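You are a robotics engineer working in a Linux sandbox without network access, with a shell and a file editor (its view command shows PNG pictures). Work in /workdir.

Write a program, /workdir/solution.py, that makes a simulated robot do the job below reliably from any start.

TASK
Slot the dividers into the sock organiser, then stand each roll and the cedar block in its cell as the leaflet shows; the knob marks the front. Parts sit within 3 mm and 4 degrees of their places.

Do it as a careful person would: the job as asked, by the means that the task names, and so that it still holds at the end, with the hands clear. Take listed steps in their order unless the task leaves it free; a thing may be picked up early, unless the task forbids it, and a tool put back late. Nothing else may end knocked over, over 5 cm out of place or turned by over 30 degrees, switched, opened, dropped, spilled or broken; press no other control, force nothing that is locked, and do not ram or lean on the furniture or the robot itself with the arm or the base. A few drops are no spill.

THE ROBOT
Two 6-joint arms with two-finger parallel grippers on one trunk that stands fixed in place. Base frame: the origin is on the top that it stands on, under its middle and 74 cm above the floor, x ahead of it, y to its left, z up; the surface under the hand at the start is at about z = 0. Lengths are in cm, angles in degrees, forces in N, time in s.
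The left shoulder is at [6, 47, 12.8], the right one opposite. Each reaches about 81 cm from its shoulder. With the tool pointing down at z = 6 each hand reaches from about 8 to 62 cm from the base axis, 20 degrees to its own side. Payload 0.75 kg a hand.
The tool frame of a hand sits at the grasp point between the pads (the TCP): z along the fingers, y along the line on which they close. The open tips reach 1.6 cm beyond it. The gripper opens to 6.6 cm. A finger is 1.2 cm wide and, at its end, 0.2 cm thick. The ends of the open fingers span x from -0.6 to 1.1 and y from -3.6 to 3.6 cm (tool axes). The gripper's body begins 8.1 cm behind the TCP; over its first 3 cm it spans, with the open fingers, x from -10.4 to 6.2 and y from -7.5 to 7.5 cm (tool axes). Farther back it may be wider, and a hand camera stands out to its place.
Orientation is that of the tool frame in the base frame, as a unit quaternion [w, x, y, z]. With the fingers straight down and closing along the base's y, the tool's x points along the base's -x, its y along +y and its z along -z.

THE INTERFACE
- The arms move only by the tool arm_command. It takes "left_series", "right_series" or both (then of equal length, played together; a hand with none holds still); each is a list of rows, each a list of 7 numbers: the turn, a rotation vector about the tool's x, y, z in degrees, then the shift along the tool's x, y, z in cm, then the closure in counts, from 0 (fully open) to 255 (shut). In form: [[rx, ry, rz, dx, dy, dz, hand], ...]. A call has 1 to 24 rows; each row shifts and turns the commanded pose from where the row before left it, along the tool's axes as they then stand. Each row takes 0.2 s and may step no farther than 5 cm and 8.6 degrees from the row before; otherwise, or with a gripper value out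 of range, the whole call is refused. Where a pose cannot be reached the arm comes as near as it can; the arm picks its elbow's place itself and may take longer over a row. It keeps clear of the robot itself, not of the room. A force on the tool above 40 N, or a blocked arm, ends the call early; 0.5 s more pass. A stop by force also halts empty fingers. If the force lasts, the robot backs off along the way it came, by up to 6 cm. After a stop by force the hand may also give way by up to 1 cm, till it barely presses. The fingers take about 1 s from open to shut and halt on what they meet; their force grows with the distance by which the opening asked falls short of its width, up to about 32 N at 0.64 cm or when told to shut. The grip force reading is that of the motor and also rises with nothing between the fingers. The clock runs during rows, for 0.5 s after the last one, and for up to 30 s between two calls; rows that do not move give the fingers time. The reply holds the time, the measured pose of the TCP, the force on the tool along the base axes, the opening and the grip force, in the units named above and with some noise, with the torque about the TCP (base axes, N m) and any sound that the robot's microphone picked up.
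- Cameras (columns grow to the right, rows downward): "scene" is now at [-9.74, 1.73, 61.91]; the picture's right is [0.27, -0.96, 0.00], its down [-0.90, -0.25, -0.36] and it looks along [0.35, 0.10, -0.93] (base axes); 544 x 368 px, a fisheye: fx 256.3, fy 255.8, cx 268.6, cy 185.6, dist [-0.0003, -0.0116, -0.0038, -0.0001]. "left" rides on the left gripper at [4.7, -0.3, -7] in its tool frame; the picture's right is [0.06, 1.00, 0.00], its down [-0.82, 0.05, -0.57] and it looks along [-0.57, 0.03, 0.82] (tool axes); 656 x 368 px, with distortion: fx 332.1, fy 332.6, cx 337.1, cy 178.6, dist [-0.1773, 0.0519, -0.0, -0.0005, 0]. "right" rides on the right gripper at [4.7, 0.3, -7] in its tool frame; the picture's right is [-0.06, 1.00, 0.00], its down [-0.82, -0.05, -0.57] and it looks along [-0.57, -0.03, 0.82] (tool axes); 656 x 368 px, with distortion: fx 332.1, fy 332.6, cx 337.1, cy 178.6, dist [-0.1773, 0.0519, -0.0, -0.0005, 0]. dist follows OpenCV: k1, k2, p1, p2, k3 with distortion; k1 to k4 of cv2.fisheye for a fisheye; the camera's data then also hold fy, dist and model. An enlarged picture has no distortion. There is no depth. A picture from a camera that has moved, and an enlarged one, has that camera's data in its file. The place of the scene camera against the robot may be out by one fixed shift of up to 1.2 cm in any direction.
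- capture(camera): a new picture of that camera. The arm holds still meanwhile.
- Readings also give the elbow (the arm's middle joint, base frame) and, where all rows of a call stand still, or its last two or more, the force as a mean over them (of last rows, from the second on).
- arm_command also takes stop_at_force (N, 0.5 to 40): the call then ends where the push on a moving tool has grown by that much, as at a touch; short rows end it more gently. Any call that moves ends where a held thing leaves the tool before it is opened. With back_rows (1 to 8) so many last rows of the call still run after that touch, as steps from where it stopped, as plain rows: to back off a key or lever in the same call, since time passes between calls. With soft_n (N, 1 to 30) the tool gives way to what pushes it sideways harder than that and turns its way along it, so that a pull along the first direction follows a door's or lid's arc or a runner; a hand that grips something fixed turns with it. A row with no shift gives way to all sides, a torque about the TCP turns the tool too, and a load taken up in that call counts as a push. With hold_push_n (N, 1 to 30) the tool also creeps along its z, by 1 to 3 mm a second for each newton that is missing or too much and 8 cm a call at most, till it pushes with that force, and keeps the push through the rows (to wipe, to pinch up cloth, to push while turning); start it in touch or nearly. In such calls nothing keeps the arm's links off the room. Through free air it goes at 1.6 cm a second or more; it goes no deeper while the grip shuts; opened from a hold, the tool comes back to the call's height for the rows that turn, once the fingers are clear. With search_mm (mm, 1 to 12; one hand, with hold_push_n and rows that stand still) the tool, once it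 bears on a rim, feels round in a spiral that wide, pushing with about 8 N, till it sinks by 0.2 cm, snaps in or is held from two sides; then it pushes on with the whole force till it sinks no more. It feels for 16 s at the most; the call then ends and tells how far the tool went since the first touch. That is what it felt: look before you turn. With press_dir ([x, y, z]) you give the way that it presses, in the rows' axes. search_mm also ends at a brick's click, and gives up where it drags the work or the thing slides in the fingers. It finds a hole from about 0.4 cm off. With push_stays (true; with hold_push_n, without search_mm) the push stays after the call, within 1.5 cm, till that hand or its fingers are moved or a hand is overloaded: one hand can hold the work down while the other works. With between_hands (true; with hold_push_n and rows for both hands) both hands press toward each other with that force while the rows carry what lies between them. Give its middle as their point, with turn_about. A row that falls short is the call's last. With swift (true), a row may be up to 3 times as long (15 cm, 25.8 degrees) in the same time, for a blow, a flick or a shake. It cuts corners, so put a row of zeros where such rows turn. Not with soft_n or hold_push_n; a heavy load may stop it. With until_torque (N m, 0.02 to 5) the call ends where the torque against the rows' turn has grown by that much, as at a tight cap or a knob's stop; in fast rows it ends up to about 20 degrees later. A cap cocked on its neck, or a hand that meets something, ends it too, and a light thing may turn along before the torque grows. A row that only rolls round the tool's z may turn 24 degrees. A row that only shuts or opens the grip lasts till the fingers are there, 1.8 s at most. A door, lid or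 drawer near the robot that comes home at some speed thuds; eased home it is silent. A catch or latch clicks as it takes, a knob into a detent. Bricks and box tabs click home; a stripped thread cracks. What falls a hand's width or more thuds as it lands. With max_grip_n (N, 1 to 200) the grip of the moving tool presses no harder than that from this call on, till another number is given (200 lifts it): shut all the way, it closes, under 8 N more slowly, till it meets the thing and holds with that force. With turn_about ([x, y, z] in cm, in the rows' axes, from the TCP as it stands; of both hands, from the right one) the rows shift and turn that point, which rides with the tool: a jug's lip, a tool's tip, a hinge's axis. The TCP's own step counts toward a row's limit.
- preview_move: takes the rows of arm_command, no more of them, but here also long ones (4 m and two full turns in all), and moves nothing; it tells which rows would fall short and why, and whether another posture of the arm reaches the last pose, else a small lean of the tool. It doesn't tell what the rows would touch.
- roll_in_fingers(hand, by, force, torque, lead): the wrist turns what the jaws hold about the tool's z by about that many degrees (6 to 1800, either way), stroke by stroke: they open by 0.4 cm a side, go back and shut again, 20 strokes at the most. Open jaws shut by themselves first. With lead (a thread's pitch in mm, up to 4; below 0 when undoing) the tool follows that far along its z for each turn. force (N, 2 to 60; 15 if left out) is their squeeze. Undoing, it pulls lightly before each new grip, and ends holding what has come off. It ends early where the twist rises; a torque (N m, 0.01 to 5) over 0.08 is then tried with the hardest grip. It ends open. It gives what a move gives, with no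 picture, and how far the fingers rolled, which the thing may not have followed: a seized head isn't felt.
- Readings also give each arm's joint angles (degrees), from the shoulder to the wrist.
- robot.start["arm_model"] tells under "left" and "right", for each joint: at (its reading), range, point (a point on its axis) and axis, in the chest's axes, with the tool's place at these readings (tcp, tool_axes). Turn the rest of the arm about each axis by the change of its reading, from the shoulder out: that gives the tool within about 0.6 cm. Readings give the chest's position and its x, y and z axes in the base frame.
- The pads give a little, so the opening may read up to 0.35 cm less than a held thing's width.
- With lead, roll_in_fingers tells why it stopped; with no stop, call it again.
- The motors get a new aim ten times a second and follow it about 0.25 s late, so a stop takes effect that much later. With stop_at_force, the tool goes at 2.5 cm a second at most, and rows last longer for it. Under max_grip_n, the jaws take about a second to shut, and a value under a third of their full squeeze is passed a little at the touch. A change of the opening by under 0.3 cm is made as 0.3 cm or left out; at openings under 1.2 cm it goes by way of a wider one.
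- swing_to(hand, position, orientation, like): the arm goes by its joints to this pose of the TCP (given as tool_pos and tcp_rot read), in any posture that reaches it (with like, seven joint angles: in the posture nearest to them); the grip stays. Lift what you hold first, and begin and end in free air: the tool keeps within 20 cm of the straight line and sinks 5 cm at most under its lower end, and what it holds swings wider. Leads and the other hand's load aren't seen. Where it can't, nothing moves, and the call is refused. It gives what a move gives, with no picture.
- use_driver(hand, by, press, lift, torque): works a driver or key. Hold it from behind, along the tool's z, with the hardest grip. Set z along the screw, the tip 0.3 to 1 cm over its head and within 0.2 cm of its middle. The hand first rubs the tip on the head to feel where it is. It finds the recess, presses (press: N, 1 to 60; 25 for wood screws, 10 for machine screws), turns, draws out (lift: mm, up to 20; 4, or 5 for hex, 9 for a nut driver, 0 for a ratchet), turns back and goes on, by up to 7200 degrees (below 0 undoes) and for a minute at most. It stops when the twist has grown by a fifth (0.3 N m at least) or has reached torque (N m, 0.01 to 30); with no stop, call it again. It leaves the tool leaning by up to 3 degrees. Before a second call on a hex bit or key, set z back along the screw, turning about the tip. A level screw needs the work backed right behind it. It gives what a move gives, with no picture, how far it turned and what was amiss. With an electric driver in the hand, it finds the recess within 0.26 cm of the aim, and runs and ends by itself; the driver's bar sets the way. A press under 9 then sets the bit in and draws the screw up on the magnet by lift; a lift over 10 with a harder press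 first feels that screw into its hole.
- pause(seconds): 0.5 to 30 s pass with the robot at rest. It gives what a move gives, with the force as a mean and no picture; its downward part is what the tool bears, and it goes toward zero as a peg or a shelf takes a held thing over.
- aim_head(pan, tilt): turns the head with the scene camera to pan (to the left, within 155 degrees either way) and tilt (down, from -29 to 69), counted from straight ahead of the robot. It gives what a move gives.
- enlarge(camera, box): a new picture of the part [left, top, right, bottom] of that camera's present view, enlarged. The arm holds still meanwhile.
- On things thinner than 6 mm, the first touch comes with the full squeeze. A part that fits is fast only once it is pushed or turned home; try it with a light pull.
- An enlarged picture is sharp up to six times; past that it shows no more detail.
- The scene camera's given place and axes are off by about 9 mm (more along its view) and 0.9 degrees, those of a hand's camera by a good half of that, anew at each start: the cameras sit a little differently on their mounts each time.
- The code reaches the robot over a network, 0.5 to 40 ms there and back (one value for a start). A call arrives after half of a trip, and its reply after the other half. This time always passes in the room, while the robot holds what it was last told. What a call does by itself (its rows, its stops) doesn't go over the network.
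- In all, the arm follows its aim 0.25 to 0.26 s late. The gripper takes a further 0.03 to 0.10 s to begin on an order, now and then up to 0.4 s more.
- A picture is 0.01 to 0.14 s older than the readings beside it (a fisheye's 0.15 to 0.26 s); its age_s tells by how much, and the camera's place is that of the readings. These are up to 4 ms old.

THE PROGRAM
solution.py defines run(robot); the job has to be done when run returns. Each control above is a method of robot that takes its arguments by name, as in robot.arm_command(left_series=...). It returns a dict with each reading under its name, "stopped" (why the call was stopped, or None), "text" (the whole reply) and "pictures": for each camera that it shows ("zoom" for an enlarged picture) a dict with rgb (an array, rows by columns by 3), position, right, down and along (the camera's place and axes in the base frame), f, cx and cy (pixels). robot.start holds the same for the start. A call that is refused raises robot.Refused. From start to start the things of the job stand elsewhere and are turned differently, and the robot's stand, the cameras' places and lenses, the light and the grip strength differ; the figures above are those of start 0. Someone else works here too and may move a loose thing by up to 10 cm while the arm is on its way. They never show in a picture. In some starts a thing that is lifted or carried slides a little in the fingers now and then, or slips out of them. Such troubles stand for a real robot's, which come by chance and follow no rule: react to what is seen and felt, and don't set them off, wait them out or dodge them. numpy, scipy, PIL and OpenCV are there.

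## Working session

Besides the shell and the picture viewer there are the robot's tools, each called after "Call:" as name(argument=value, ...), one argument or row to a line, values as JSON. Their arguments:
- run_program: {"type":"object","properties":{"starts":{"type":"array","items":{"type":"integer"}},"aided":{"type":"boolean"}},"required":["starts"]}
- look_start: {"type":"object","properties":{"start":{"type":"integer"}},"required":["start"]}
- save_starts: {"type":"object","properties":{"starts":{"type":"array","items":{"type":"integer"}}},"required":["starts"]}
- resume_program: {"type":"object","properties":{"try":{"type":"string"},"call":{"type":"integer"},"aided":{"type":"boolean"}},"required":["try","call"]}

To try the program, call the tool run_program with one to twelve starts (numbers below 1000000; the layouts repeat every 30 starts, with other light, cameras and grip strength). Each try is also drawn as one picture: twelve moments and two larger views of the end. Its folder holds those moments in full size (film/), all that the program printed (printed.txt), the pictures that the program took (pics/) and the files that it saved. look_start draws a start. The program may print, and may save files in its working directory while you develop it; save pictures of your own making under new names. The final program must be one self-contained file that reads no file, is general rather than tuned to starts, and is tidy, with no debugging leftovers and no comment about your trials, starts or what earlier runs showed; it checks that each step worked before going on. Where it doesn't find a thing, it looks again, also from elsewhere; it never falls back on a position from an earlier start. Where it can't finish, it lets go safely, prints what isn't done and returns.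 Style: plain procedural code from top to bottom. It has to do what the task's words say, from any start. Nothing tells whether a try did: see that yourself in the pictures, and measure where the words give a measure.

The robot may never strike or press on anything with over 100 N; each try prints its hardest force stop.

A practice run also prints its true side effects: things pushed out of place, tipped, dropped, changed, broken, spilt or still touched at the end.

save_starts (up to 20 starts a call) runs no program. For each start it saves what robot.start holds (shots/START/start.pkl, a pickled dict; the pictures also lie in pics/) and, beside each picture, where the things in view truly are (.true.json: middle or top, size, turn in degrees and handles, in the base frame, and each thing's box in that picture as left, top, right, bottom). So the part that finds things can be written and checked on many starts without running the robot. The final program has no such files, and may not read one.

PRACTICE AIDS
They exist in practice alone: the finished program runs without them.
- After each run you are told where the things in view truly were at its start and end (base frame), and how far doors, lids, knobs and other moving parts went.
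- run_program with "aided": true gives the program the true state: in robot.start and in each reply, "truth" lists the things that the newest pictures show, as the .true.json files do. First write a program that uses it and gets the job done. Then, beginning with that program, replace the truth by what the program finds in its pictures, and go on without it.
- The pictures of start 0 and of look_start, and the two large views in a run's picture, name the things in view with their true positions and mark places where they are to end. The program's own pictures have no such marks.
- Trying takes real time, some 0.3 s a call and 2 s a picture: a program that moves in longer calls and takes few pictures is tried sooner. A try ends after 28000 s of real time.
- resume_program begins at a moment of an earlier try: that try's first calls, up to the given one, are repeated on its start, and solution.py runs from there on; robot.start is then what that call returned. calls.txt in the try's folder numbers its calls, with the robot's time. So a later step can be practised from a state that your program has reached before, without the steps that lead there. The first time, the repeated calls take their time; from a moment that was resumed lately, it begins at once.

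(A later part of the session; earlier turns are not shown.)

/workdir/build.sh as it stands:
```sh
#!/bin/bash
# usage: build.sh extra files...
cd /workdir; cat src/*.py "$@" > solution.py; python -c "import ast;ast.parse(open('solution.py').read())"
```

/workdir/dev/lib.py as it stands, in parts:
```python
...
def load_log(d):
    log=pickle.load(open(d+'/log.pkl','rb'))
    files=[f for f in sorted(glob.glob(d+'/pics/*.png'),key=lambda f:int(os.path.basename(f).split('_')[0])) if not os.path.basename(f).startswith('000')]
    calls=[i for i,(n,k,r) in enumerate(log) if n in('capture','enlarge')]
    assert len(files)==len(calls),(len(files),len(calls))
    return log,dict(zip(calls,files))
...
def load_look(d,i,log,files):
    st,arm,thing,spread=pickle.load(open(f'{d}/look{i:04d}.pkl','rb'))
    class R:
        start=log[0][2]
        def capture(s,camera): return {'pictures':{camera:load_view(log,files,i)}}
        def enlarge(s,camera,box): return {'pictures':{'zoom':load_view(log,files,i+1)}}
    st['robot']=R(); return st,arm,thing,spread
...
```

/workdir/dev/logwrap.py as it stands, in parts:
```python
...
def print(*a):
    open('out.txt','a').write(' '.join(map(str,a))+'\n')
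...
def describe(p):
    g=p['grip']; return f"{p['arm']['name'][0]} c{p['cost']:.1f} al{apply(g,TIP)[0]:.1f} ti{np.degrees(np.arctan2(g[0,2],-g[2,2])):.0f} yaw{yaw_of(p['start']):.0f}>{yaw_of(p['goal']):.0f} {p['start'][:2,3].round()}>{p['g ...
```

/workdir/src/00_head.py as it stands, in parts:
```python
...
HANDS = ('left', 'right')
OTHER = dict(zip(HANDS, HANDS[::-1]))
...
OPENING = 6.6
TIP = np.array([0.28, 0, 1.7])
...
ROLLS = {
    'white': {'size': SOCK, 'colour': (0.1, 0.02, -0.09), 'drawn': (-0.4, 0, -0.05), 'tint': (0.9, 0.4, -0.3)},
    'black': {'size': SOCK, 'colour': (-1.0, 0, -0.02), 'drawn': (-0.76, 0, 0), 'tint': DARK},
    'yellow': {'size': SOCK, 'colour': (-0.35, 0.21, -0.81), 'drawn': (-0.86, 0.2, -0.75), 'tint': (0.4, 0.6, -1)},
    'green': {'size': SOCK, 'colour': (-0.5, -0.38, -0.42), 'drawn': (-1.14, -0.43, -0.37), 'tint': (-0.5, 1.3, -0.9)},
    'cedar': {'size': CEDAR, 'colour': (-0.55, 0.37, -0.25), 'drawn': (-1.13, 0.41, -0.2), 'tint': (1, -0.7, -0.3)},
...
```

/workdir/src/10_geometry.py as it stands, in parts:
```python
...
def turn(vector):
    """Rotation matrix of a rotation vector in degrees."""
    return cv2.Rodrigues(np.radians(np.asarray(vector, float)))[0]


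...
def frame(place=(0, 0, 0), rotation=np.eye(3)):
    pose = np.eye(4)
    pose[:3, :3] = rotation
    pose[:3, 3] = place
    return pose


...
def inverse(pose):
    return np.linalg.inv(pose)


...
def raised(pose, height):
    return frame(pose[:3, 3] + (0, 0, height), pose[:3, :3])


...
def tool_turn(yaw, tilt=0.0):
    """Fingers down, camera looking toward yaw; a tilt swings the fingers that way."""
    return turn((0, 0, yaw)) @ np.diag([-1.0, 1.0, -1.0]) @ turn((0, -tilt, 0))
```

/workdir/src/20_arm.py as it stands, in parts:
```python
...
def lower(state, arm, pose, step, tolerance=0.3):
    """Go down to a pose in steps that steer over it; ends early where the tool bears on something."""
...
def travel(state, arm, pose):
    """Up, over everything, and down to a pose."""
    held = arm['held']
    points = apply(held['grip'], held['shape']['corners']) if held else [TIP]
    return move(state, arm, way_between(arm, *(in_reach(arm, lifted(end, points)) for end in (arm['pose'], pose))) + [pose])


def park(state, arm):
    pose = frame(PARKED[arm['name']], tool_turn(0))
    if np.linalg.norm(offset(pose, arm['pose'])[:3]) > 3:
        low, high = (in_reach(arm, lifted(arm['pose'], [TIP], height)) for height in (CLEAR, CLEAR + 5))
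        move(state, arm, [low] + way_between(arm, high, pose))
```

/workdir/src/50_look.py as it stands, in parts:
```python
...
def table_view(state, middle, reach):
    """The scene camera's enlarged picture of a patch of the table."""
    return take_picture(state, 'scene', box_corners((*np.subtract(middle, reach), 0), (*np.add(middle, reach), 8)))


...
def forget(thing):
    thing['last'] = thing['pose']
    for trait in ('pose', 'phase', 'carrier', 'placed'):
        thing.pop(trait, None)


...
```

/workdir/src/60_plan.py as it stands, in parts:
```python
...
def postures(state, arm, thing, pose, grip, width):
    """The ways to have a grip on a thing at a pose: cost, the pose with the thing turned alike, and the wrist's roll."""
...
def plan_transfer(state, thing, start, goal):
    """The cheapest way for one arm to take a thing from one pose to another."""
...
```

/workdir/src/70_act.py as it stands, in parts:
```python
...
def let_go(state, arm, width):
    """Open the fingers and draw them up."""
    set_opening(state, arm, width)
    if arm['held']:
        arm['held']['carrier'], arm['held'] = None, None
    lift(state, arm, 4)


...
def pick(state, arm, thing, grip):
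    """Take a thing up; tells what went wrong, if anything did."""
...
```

View /tmp/g.png

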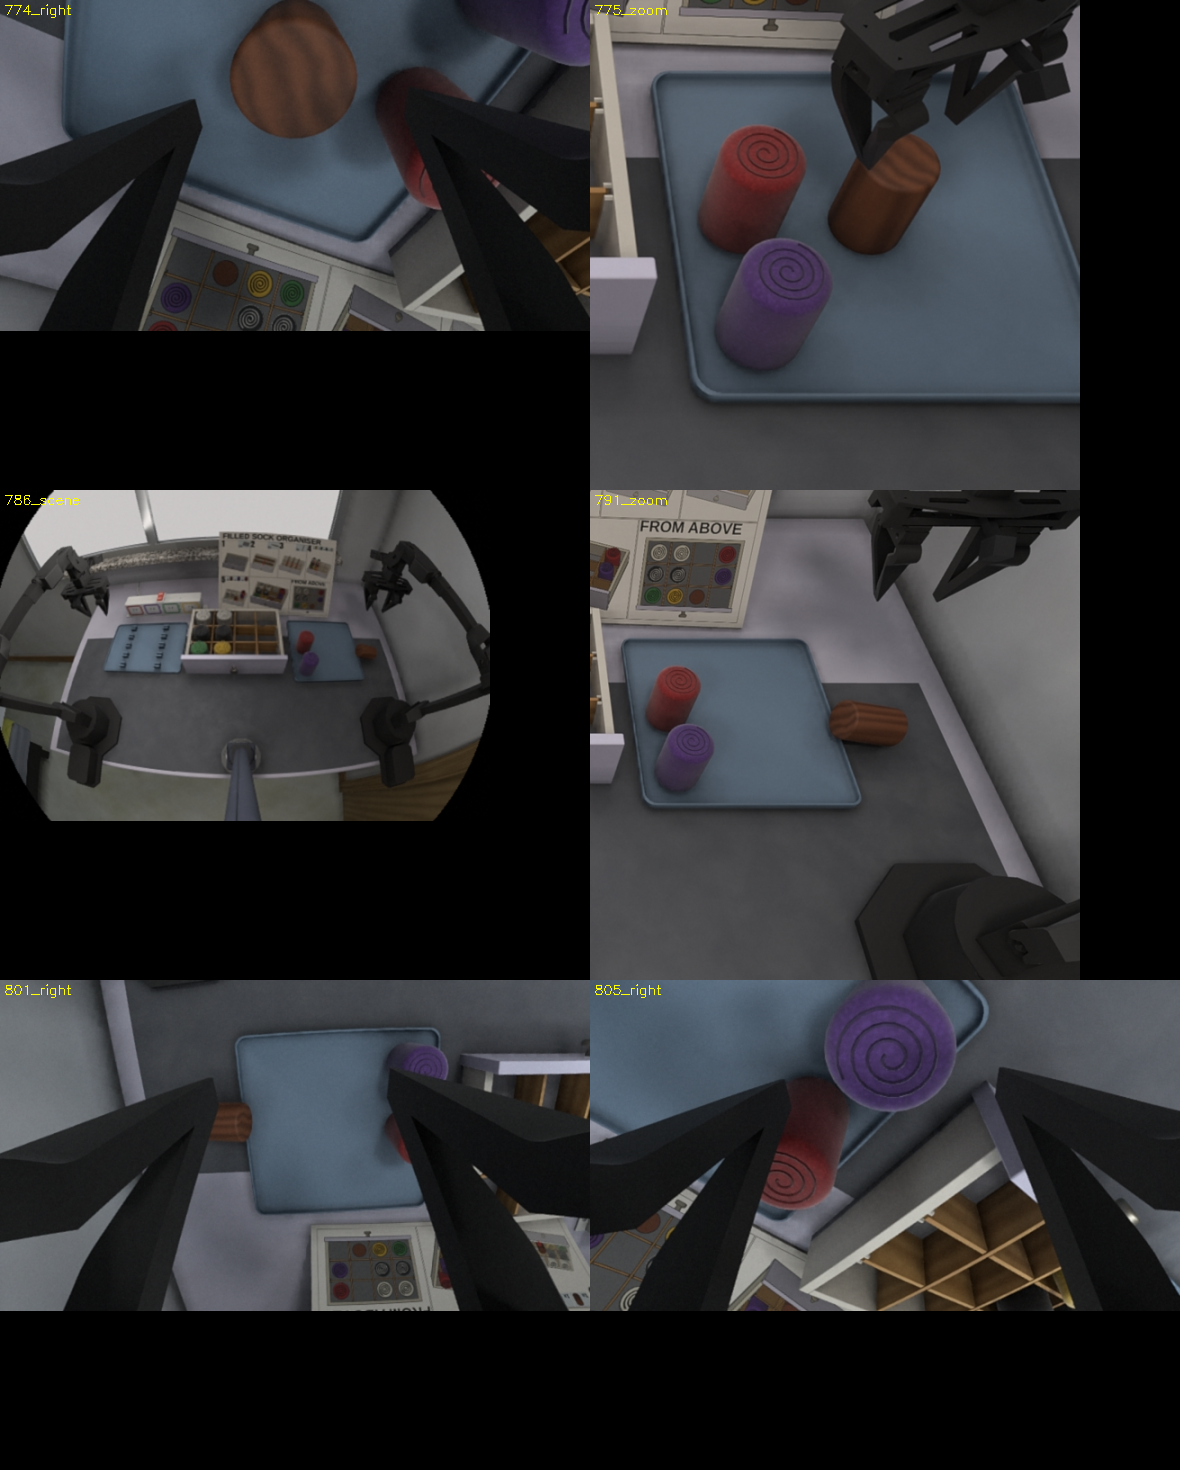

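```bash
cd /workdir && python - <<'EOF'
import glob
n=0
for f in sorted(glob.glob('runs/0*_start*/out.txt')):
    n+=1; head=None; L=open(f).read().split('\n')
    for i,l in enumerate(L):
        if l.startswith('====='): head=l.split()
        if l.startswith('STOP') and 'left the tool' in l or l.startswith('RESULT') and 'slipped' in l:
            print(f[5:-8],' '.join(head[1:4]),'|',l[:42])
print(n,'runs')
EOF
```

```text
027_start35 417 black r | STOP 428 stopped in row 6 (right hand): th
027_start35 417 black r | RESULT 431 it slipped out of the fingers N
027_start38 266 white r | STOP 277 stopped in row 6 (right hand): th
031_start45 677 cedar r | STOP 688 stopped in row 6 (right hand): th
40 runs
```

```bash
cd /workdir && cat > dev/lay.py <<'EOF'


def lay(state, thing, x, y, yaw, z=0.6):
    goal = frame((x, y, z + thing['shape']['radius']), turn((0, 0, yaw)) @ turn((0, 90, 0)))
    step = plan_transfer(state, thing, thing['pose'], goal)
    print('LAY', thing['kind'], x, y, yaw, describe(step) if 'arm' in step else None)
    if 'arm' not in step: return False
    arm = step['arm']; park(state, state[OTHER[arm['name']]]); thing['pose'] = step['start']
    print(pick(state, arm, thing, step['grip']))
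    if not arm['held']: return False
    travel(state, arm, raised(step['goal'], 2) @ inverse(thing['grip']))
    lower(state, arm, step['goal'] @ inverse(thing['grip']), 0.6)
    let_go(state, arm, OPENING); thing['pose'] = thing['origin']; forget(thing)
    return True
EOF
cat > dev/lay1.py <<'EOF'


def fill(state, dividers, rolls):
    for k, x, y in ((7, 17, -14), (4, 17, -2)):
        lay(state, rolls[k], x, y, 0, 0.3)
    for hand in HANDS: park(state, state[hand])
    cv2.imwrite('ends.png', table_view(state, (17, -8), (8, 12))['rgb'][:, :, ::-1])
EOF
./build.sh dev/logwrap.py dev/hooks.py dev/lay.py dev/lay1.py
```

```text
(no output)
```

Call:
run_program(
  starts=[13],
  aided=true,
)

```text
start 13: the program ran to its end; ended at 62 s after 26 calls; force stops 0; side effects: none; picture: runs/034_start13/film.png
truly, at the start (base frame, cm): sock organiser middle [36.5, 2.0, 4.4], turned -90.0 degrees; long divider middle [43.0, 35.0, 2.9], turned -90.0 degrees; long divider middle [39.0, 35.0, 2.9], turned -90.0 degrees; short divider middle [35.0, 35.0, 2.9], turned -90.0 degrees; short divider middle [31.0, 35.0, 2.9], turned -90.0 degrees; short divider middle [27.0, 35.0, 2.9], turned -90.0 degrees; sock roll middle [35.5, -37.2, 4.0], turned -90.0 degrees; sock roll middle [43.7, -20.8, 4.0], turned -90.0 degrees; sock roll middle [27.3, -29.0, 4.0], turned -90.0 degrees; sock roll middle [43.7, -37.2, 4.0], turned -90.0 degrees; sock roll middle [43.7, -29.0, 4.0], turned -90.0 degrees; sock roll middle [27.3, -37.2, 4.0], turned -90.0 degrees; rolled tie middle [35.5, -20.8, 4.2], turned -90.0 degrees; rolled tie middle [27.3, -20.8, 4.2], turned -90.0 degrees; cedar block middle [35.5, -29.0, 3.9], turned -90.0 degrees; sock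 tray middle [35.5, -29.0, 0.6], turned -90.0 degrees
truly, at the end (base frame, cm): sock organiser middle [36.5, 2.0, 4.4], turned -90.0 degrees; long divider middle [43.0, 35.0, 2.9], turned -90.0 degrees; long divider middle [39.0, 35.0, 2.9], turned -90.0 degrees; short divider middle [35.0, 35.0, 2.9], turned -90.0 degrees; short divider middle [31.0, 35.0, 2.9], turned -90.0 degrees; short divider middle [27.0, 35.0, 2.9], turned -90.0 degrees; sock roll middle [35.5, -37.2, 4.0], turned -90.0 degrees; sock roll middle [43.7, -20.8, 4.0], turned -90.0 degrees; sock roll middle [27.3, -29.0, 4.0], turned -90.0 degrees; sock roll middle [43.7, -37.2, 4.0], turned -90.0 degrees; sock roll middle [43.7, -29.0, 4.0], turned -90.0 degrees; sock roll middle [27.3, -37.2, 4.0], turned -90.0 degrees; rolled tie middle [35.5, -20.8, 4.2], turned -90.0 degrees; rolled tie middle [27.3, -20.8, 4.2], turned -90.0 degrees; cedar block middle [35.5, -29.0, 3.9], turned -90.0 degrees; divider tray middle [35.0, 35.0, 1.0], turned -90.0 degrees
truly, parts that move: socket bar switch turns from -6 (shut) to 6 (open) degrees: -6 at the start, -6 to -6 on the way, -6 at the end
```

```bash
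cd /workdir && grep LAY runs/034_start13/out.txt; cat > dev/feas.py <<'EOF'
exec(open('dev/lib.py').read())
d='runs/031_start103'; log,files=load_log(d)
i=sorted(int(f[-8:-4]) for f in glob.glob(d+'/look*.pkl'))[0]
st,arm,thing,sp=load_look(d,i,log,files)
t=[t for t in st['things'] if t['kind']=='purple'][0]
st['things']=[o for o in st['things'] if o['kind'] not in ROLLS]+[t]
print(st['right']['range'].T)
for x,y in ((17,-8),(17,5),(22,-22),(30,-22),(43,-22),(22,-36),(33,-36),(44,-36),(30,-46),(42,-46)):
    s=''
    for yaw in range(0,360,20):
        pose=frame((x,y,2.9),turn((0,0,yaw))@turn((0,90,0))); best='.'
        for tilt in (-45,45):
            g=frame((0,0,t['shape']['height']/2-1.75),tool_turn(0,tilt))@frame(-TIP)
            for h in HANDS:
                if postures(st,st[h],t,pose,g,OPENING): best=h[0] if best in '.'+h[0] else 'B'
        s+=best
    print((x,y),s)
EOF
python dev/feas.py
```

```text
LAY purple 17 -14 0 None
LAY yellow 17 -2 0 None
[[-175. -104.    2. -175. -105. -175.]
 [ 175.   70.  178.  175.  126.  175.]]
(17, -8) .....llBBBrrr.r...
(17, 5) .....llllBBBrr....
(22, -22) rr....Brrr....rrrr
(30, -22) r.......rr...rrrrr
(43, -22) .....rr.rrrrrr....
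(22, -36) rrrrrrr.....rrrrrr
(33, -36) r.rrrrrr...rrr.rrr
(44, -36) .....rrrrrrrr.....
(30, -46) rrrrrr....rr......
(42, -46) .....rrrrrr.......
```

```bash
cd /workdir && cat > dev/lay1.py <<'EOF'


def fill(state, dividers, rolls):
    for k, spots in ((7, ((17, -26), (16, -22))), (4, ((16, -12), (17, -8), (16, -16)))):
        any(lay(state, rolls[k], x, y, yaw, 0.3) for x, y in spots for yaw in (280, 300, 260))
    for hand in HANDS: park(state, state[hand])
    cv2.imwrite('ends.png', table_view(state, (17, -17), (8, 14))['rgb'][:, :, ::-1])
EOF
./build.sh dev/logwrap.py dev/hooks.py dev/lay.py dev/lay1.py
```

```text
(no output)
```

Call:
run_program(
  starts=[13],
  aided=true,
)

```text
start 13: the program ran to its end; ended at 64 s after 26 calls; force stops 0; side effects: none; picture: runs/035_start13/film.png
truly, at the start (base frame, cm): sock organiser middle [36.5, 2.0, 4.4], turned -90.0 degrees; long divider middle [43.0, 35.0, 2.9], turned -90.0 degrees; long divider middle [39.0, 35.0, 2.9], turned -90.0 degrees; short divider middle [35.0, 35.0, 2.9], turned -90.0 degrees; short divider middle [31.0, 35.0, 2.9], turned -90.0 degrees; short divider middle [27.0, 35.0, 2.9], turned -90.0 degrees; sock roll middle [35.5, -37.2, 4.0], turned -90.0 degrees; sock roll middle [43.7, -20.8, 4.0], turned -90.0 degrees; sock roll middle [27.3, -29.0, 4.0], turned -90.0 degrees; sock roll middle [43.7, -37.2, 4.0], turned -90.0 degrees; sock roll middle [43.7, -29.0, 4.0], turned -90.0 degrees; sock roll middle [27.3, -37.2, 4.0], turned -90.0 degrees; rolled tie middle [35.5, -20.8, 4.2], turned -90.0 degrees; rolled tie middle [27.3, -20.8, 4.2], turned -90.0 degrees; cedar block middle [35.5, -29.0, 3.9], turned -90.0 degrees; sock tray middle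 [35.5, -29.0, 0.6], turned -90.0 degrees
truly, at the end (base frame, cm): sock organiser middle [36.5, 2.0, 4.4], turned -90.0 degrees; long divider middle [43.0, 35.0, 2.9], turned -90.0 degrees; long divider middle [39.0, 35.0, 2.9], turned -90.0 degrees; short divider middle [35.0, 35.0, 2.9], turned -90.0 degrees; short divider middle [31.0, 35.0, 2.9], turned -90.0 degrees; short divider middle [27.0, 35.0, 2.9], turned -90.0 degrees; sock roll middle [35.5, -37.2, 4.0], turned -90.0 degrees; sock roll middle [43.7, -20.8, 4.0], turned -90.0 degrees; sock roll middle [27.3, -29.0, 4.0], turned -90.0 degrees; sock roll middle [43.7, -37.2, 4.0], turned -90.0 degrees; sock roll middle [43.7, -29.0, 4.0], turned -90.0 degrees; sock roll middle [27.3, -37.2, 4.0], turned -90.0 degrees; rolled tie middle [35.5, -20.8, 4.2], turned -90.0 degrees; rolled tie middle [27.3, -20.8, 4.2], turned -90.0 degrees; cedar block middle [35.5, -29.0, 3.9], turned -90.0 degrees; divider tray middle [35.0, 35.0, 1.0], turned -90.0 degrees
truly, parts that move: socket bar switch turns from -6 (shut) to 6 (open) degrees: -6 at the start, -6 to -6 on the way, -6 at the end
```

View /workdir/runs/035_start13/ends.png

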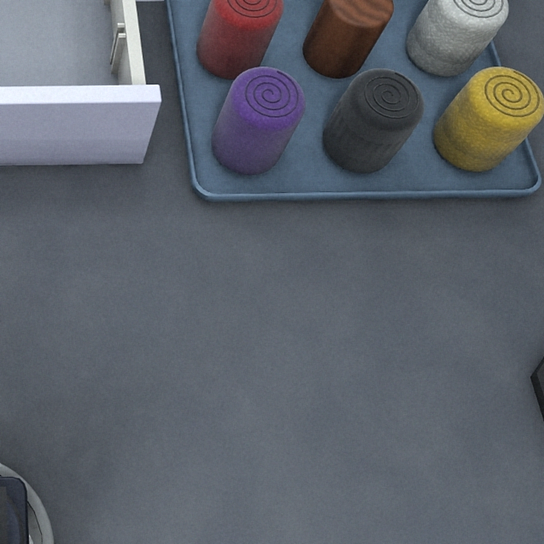

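```bash
cd /workdir && ./build.sh && cmp solution.py old/solution_033.py && echo same && wc -l solution.py src/*.py && ls runs | tail -20
```

```text
same
  1424 solution.py
    72 src/00_head.py
    61 src/10_geometry.py
   190 src/20_arm.py
   170 src/30_shapes.py
   155 src/40_fit.py
   296 src/50_look.py
    42 src/55_leaflet.py
    93 src/60_plan.py
   225 src/70_act.py
   120 src/90_run.py
  2848 total
031_start45
031_start46
031_start47
031_start48
031_start50
032_start0
033_start112
033_start113
033_start114
033_start115
033_start116
033_start117
033_start118
033_start119
033_start120
033_start121
033_start122
033_start123
034_start13
035_start13
```

```bash
cd /workdir && cat src/00_head.py src/10_geometry.py src/20_arm.py
```

```text
"""Slots the dividers into the sock organiser and stands the rolls in their cells.

Lengths are in cm, angles in degrees, poses are 4 x 4 matrices.
"""
import cv2
import numpy as np
from scipy.ndimage import binary_fill_holes, binary_opening
from scipy.optimize import linear_sum_assignment
from scipy.signal import fftconvolve
from scipy.spatial import ConvexHull
from scipy.spatial.transform import Rotation

HANDS = ('left', 'right')
OTHER = dict(zip(HANDS, HANDS[::-1]))
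JOINTS = [0, 1, 3, 4, 5, 6]
ARM_LENGTH, ELBOW_ROOM = 59.8, 2.0
FRICTION = np.array([0.14, 0.85, 0.45, 0.3, 0.25, 0.25])
SAG = np.array([0, 0, -0.4, 0, 0.1, 0])
STEERING = np.array([0.6, 0.6, 0.6, 2, 2, 2])
ARM_ERRORS = np.array([0.9, 0.5, 0.5, 2.5, 1.5, 2.5, *[0.12] * 3, *[0.4] * 3, *[0.6] * 3, *[0.06] * 3, *[0.15] * 3])
OPENING = 6.6
TIP = np.array([0.28, 0, 1.7])
FINGER = np.array([[0.78, 0, 1.7], [-0.22, 0, 1.7], [-2.3, 0.58, -4], [0.78, 0.17, 1.7], [1.51, 1.8, -2],
                   [-1, 3, -4], [2.1, 0.3, -4]])
KNUCKLE = np.array([[x, y, z] for x, z in ((1.7, -2.8), (2.2, -4), (1.5, -8), (-2.5, -8), (-1, -3)) for y in (0.9, 3.2)])
CAMERA_BODY = np.array([[x, y, z] for x, z in ((2.6, -8.5), (6.8, -5.5), (8.5, -8), (4.3, -11)) for y in (-3, 3)])

INSIDE = (10.0, 14.0)
WALL, FLOOR, RIM, RIM_SHIFT = 1.0, 0.78, 5.8, 0.05
PANEL = (1.37, 15.25, 8.72)
LONG_SLOTS = (-10 / 3, 10 / 3)
SHORT_SLOTS = (-7.0, 0.0, 7.0)
BOARD, BOARD_HEIGHT = 0.4, 5.0
CLEAR = 10.2
SEEN = 0.35
RELAY_COST = 6
UNREACHABLE = 'no hand can reach it'

# How far a roll may measure from its place when it is set down, and at a later check.
SET_WITHIN, KEPT_WITHIN = 0.15, 0.21

# Heights of a divider's middle at which it meets the rims, and at which a short one rests astride the long ones.
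ON_RIMS, ASTRIDE = 8.28, 5.78
GATES = {'long': (ON_RIMS,), 'short': (ON_RIMS, ASTRIDE)}

# Radius, height and rounding of the rims.
SOCK, TIE, CEDAR = (2.53, 7.2, 0.95), (2.5, 7.6, 0.85), (2.32, 7.0, 0.35)
SPIRAL_PITCH, SPIRAL_RADIUS, SPIRAL_DEPTH = 0.56, 1.85, 0.15

BRIGHT, DARK = (0.4, 0.4, 0.3), (-0.4, -0.4, -0.3)
CREAM, LILAC, WOOD = (1.2, 0.6, -0.9), (0.4, 0, 0.7), (1.0, 0, -0.9)

# Colours are logarithms of lightness, red to green and blue to green, against the organiser's grey floor.
# Drawn colours are against the leaflet's paper.
# A tint weighs red, green and blue so that the thing stands out from what lies round it.
ROLLS = {
    'white': {'size': SOCK, 'colour': (0.1, 0.02, -0.09), 'drawn': (-0.4, 0, -0.05), 'tint': (0.9, 0.4, -0.3)},
    'black': {'size': SOCK, 'colour': (-1.0, 0, -0.02), 'drawn': (-0.76, 0, 0), 'tint': DARK},
    'yellow': {'size': SOCK, 'colour': (-0.35, 0.21, -0.81), 'drawn': (-0.86, 0.2, -0.75), 'tint': (0.4, 0.6, -1)},
    'green': {'size': SOCK, 'colour': (-0.5, -0.38, -0.42), 'drawn': (-1.14, -0.43, -0.37), 'tint': (-0.5, 1.3, -0.9)},
    'cedar': {'size': CEDAR, 'colour': (-0.55, 0.37, -0.25), 'drawn': (-1.13, 0.41, -0.2), 'tint': (1, -0.7, -0.3)},
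    'purple': {'size': TIE, 'colour': (-0.6, 0.29, 0.5), 'drawn': (-1.14, 0.23, 0.51), 'tint': (0.4, -1.4, 1)},
    'red': {'size': TIE, 'colour': (-0.65, 0.78, -0.03), 'drawn': (-1.2, 0.75, 0.05), 'tint': (1, -1, 0)},
}
CONTENTS = ('white', 'white', 'black', 'black', 'yellow', 'green', 'cedar', 'purple', 'red')
EMPTY_CELL = (-0.73, -0.02, 0.04)
WOOD_COLOUR = (-0.7, 0.33, -0.6)
PATCHES = (((33, 33), (23, 18)), ((33, 0), (23, 16)), ((33, -33), (23, 18)))
HEAD_POSES = ((0, 58), (0, 50), (25, 58), (-25, 58))
PARKED = {'left': (32, 40, 24), 'right': (34, -38, 24)}


# ---------------------------------------------------------------- frames

def turn(vector):
    """Rotation matrix of a rotation vector in degrees."""
    return cv2.Rodrigues(np.radians(np.asarray(vector, float)))[0]


def turn_vector(rotation):
    return Rotation.from_matrix(rotation).as_rotvec(degrees=True)


def frame(place=(0, 0, 0), rotation=np.eye(3)):
    pose = np.eye(4)
    pose[:3, :3] = rotation
    pose[:3, 3] = place
    return pose


def level(x, y, z, yaw=0.0):
    return frame((x, y, z), turn((0, 0, yaw)))


def inverse(pose):
    return np.linalg.inv(pose)


def apply(pose, points):
    return np.asarray(points, float) @ pose[:3, :3].T + pose[:3, 3]


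def nudge(pose, step):
    """Shift a pose and turn it about its own origin, both in base axes."""
    return frame(pose[:3, 3] + step[:3], turn(turn_vector(turn(step[3:]) @ pose[:3, :3])))


def raised(pose, height):
    return frame(pose[:3, 3] + (0, 0, height), pose[:3, :3])


def offset(pose, other):
    """The nudge that takes other to pose."""
    return np.r_[pose[:3, 3] - other[:3, 3], turn_vector(pose[:3, :3] @ other[:3, :3].T)]


def apart(pose, other):
    return np.linalg.norm(pose[:2, 3] - other[:2, 3])


def yaw_of(pose):
    return np.degrees(np.arctan2(pose[1, 0], pose[0, 0]))


def lean_of(pose):
    return np.degrees(np.arccos(np.clip(pose[2, 2], -1, 1)))


def tool_turn(yaw, tilt=0.0):
    """Fingers down, camera looking toward yaw; a tilt swings the fingers that way."""
    return turn((0, 0, yaw)) @ np.diag([-1.0, 1.0, -1.0]) @ turn((0, -tilt, 0))


# ---------------------------------------------------------------- the arms

def make_arm(start, hand):
    """An arm's kinematics, and a model of how its true pose differs from its readings.

    The error holds joint offsets, a tool offset, a shift of the base and a remainder that changes with posture.
    """
    model, chest = start['arm_model'][hand], np.array(start['chest position'])
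    w, x, y, z = start[hand + '_tcp_rot']
    tool = frame(start[hand + '_tool_pos'], Rotation.from_quat([x, y, z, w]).as_matrix())
    arm = {'name': hand, 'at': np.array(model['at'])[JOINTS], 'range': np.array(model['range'])[JOINTS],
           'points': np.array(model['point'])[JOINTS] + chest, 'axes': unit(np.array(model['axis'])[JOINTS]),
           'tool': frame(model['tcp'] + chest, turn(turn_vector(np.array(model['tool_axes']).T))),
           'error': np.zeros(len(ARM_ERRORS)), 'doubt': np.diag(ARM_ERRORS ** 2),
           'closure': 0, 'held': None, 'mount': inverse(tool) @ camera_pose(start['pictures'][hand])}
    arm['camera'] = {'carrier': arm}
    return arm


def forward(arm, angles):
    """Tool pose, its change per degree of each joint, and the joints' places."""
    rotation, shift = np.eye(3), np.zeros(3)
    axes, points = np.zeros((6, 3)), np.zeros((6, 3))
    for j in range(6):
        axes[j] = rotation @ arm['axes'][j]
        points[j] = rotation @ arm['points'][j] + shift
        rotation = rotation @ turn(arm['axes'][j] * (angles[j] - arm['at'][j]))
        shift = points[j] - rotation @ arm['points'][j]
    pose = frame(shift, rotation) @ arm['tool']
    return pose, np.vstack([np.radians(np.cross(axes, pose[:3, 3] - points).T), axes.T]), points


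def true_pose(arm, angles):
    """Where the tool truly is at these readings, and how that changes with the error model."""
    joints, tool, base, rest = np.split(arm['error'], (6, 12, 15))
    pose, rates, _ = forward(arm, angles + joints)
    pose = nudge(pose @ nudge(np.eye(4), tool), rest + np.r_[base, 0, 0, 0])
    return pose, np.hstack([rates, np.kron(np.eye(2), pose[:3, :3]), np.eye(6, 3), np.eye(6)])


def solve_joints(arm, pose):
    """Joint readings that truly give a tool pose, elbow up, or None if it is out of reach."""
    joints, tool, base, rest = np.split(arm['error'], (6, 12, 15))
    pose = nudge(pose, -rest - np.r_[base, 0, 0, 0]) @ inverse(nudge(np.eye(4), tool))
    wrist = apply(pose, apply(inverse(arm['tool']), arm['points'][4])) - arm['points'][1]
    if np.linalg.norm(wrist) > ARM_LENGTH:
        return None
    angles = np.array([np.degrees(np.arctan2(wrist[1], wrist[0])) * arm['axes'][0, 2], 10, 80, 0, 80, 0.0])
    angles[5] = yaw_of(inverse(forward(arm, angles)[0]) @ pose) * np.sign(arm['axes'][5] @ arm['tool'][:3, 2])
    for _ in range(30):
        now, rates, _ = forward(arm, angles)
        miss = offset(pose, now)
        if np.abs(miss).max() < 1e-3:
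            angles -= joints
            return angles if ((angles > arm['range'][:, 0] + 3) & (angles < arm['range'][:, 1] - 3)).all() else None
        step = np.linalg.solve(rates.T @ rates + 1e-5 * np.eye(6), rates.T @ miss)
        angles += step * min(1, 25 / np.abs(step).max())
        angles[2] = max(angles[2], arm['range'][2, 0] + 14)
    return None


def set_angles(arm, angles):
    """Move the arm's model, with its camera and what it holds, to these readings."""
    kept = np.r_[np.ones(15), np.full(6, 0.97 * np.exp(-np.linalg.norm(angles - arm.get('angles', angles)) / 20))]
    arm['error'] = arm['error'] * kept
    arm['doubt'] = arm['doubt'] * np.outer(kept, kept) + np.diag((1 - kept ** 2) * ARM_ERRORS ** 2)
    arm['angles'], arm['pose'] = angles, true_pose(arm, angles)[0]
    arm['camera']['pose'] = arm['pose'] @ arm['mount']
    if arm['held']:
        arm['held']['pose'] = arm['pose'] @ arm['held']['grip']


def take_readings(state, reply):
    """Update both arms from a reply; the position reading refines the coarser joint angles."""
    for hand in HANDS:
        arm = state[hand]
        angles = np.array(reply[hand + '_joint angles'], float)[JOINTS]
        pose, rates, joints = forward(arm, angles)
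        miss = np.array(reply[hand + '_tool_pos']) - pose[:3, 3]
        set_angles(arm, angles + rates[:3].T @ np.linalg.solve(rates[:3] @ rates[:3].T + 0.003 * np.eye(3), miss))
        arm['width'], arm['force'] = reply[hand + '_gripper_width'], np.array(reply[hand + '_ft_force'])
        arm['shape'] = arm_shape(arm['width'], apply(inverse(pose), joints))
        arm.setdefault('aim', arm['angles'])


def drive(state, arm, aims, pace=3.0, **options):
    """Send the arm's aim through joint postures, the TCP on straight lines; tells why it stopped, if it did."""
    rows, last = [], forward(arm, arm['aim'])[0]
    for aim in aims:
        begin, end = last[:3, 3], forward(arm, aim)[0][:3, 3]
        count = int(max(np.linalg.norm(end - begin) / pace, np.linalg.norm(aim - arm['aim']) / min(5, 2.5 * pace))) + 1
        for share in np.arange(1, count + 1) / count:
            rotation = forward(arm, arm['aim'] + share * (aim - arm['aim']))[0][:3, :3]
            pose = frame(begin + share * (end - begin), rotation)
            step, last = inverse(last) @ pose, pose
            rows.append([*turn_vector(step[:3, :3]).tolist(), *step[:3, 3].tolist(), arm['closure']])
        arm['aim'] = aim
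    for first in range(0, len(rows), 24):
        reply = state['robot'].arm_command(**{arm['name'] + '_series': rows[first:first + 24]}, **options)
        take_readings(state, reply)
        if reply['stopped']:
            arm['aim'] = arm['angles']
            return reply['stopped']
    return None


def set_opening(state, arm, width, **options):
    arm['closure'] = int(np.clip(round(255 * (1 - width / OPENING)), 0, 255))
    return drive(state, arm, [arm['aim']], **options)


def move(state, arm, poses, pace=3.0):
    """Go through tool poses, leading each joint by its friction; where they end shows how the aim has drifted."""
    aims, before = [], arm['angles']
    for pose in poses:
        angles = solve_joints(arm, pose)
        if angles is None:
            return 'out of reach'
        sense, before = np.clip(2 * (angles - before), -1, 1), angles
        aims.append(angles + SAG + FRICTION * sense)
    stopped = drive(state, arm, aims + aims[-1:], pace)
    if not stopped:
        arm['aim'] = arm['aim'] + 0.4 * sense ** 2 * np.clip(arm['angles'] - before, -1, 1)
    return stopped


def lower(state, arm, pose, step, tolerance=0.3):
    """Go down to a pose in steps that steer over it; ends early where the tool bears on something."""
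    lag, waits = 0.0, 0
    while waits < 7 and lag < (0.5 if arm['force'][2] > 8.5 else 1.8):
        miss, height = offset(pose, arm['pose']), arm['pose'][2, 3]
        down = miss[2] > -0.12
        astray = np.hypot(*miss[:2]) > (tolerance if down else 0.3) or np.linalg.norm(miss[3:]) > 2
        if down and not astray:
            return
        drop = 0 if down or astray else min(step, 0.05 - miss[2])
        change = np.clip(0.7 * miss, -STEERING, STEERING)
        change[2] = -drop
        aim = arm['aim'] + np.linalg.solve(true_pose(arm, arm['angles'])[1][:, :6], change)
        if drive(state, arm, [aim, aim]):
            return
        lag, waits = max(0, lag + drop - height + arm['pose'][2, 3]), waits + (drop == 0)


def can_hold(arm, angles):
    """Whether there is such a posture, and its elbow stays clear of a wall beside the robot."""
    return angles is not None and abs(forward(arm, angles)[2][2, 1]) - abs(arm['points'][1, 1]) < ELBOW_ROOM


def in_reach(arm, pose):
    """A pose, shifted toward the shoulder or away from it as far as it takes for the arm to hold it."""
    inward = unit((arm['points'][1] - pose[:3, 3]) * (1, 1, 0))
    ways = (frame(pose[:3, 3] + inward * length, pose[:3, :3]) for length in sorted(np.arange(-20, 20, 0.25), key=abs))
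    return next((way for way in ways if can_hold(arm, solve_joints(arm, way))), pose)


def way_between(arm, begin, end):
    """Poses from one to another, along the straight line where the arm can hold them."""
    first, last = solve_joints(arm, begin), solve_joints(arm, end)
    if first is None or last is None:
        return [begin, end]
    shares = np.linspace(0, 1, 2 + int(apart(begin, end) / 5))
    return [in_reach(arm, frame(begin[:3, 3] + share * (end - begin)[:3, 3],
                                true_pose(arm, first + share * (last - first))[0][:3, :3])) for share in shares]


def lift(state, arm, height):
    """Go straight up; the joints' friction is turned round first, so that the tool doesn't swerve."""
    return move(state, arm, [in_reach(arm, raised(arm['pose'], share)) for share in (0.4, height / 2, height)], 1.5)


def lifted(pose, points, height=CLEAR):
    """A tool pose, raised till some points that ride with it clear all that stands on the table."""
    return raised(pose, max(0, height - apply(pose, points)[:, 2].min()))


def travel(state, arm, pose):
    """Up, over everything, and down to a pose."""
    held = arm['held']
    points = apply(held['grip'], held['shape']['corners']) if held else [TIP]
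    return move(state, arm, way_between(arm, *(in_reach(arm, lifted(end, points)) for end in (arm['pose'], pose))) + [pose])


def park(state, arm):
    pose = frame(PARKED[arm['name']], tool_turn(0))
    if np.linalg.norm(offset(pose, arm['pose'])[:3]) > 3:
        low, high = (in_reach(arm, lifted(arm['pose'], [TIP], height)) for height in (CLEAR, CLEAR + 5))
        move(state, arm, [low] + way_between(arm, high, pose))
```

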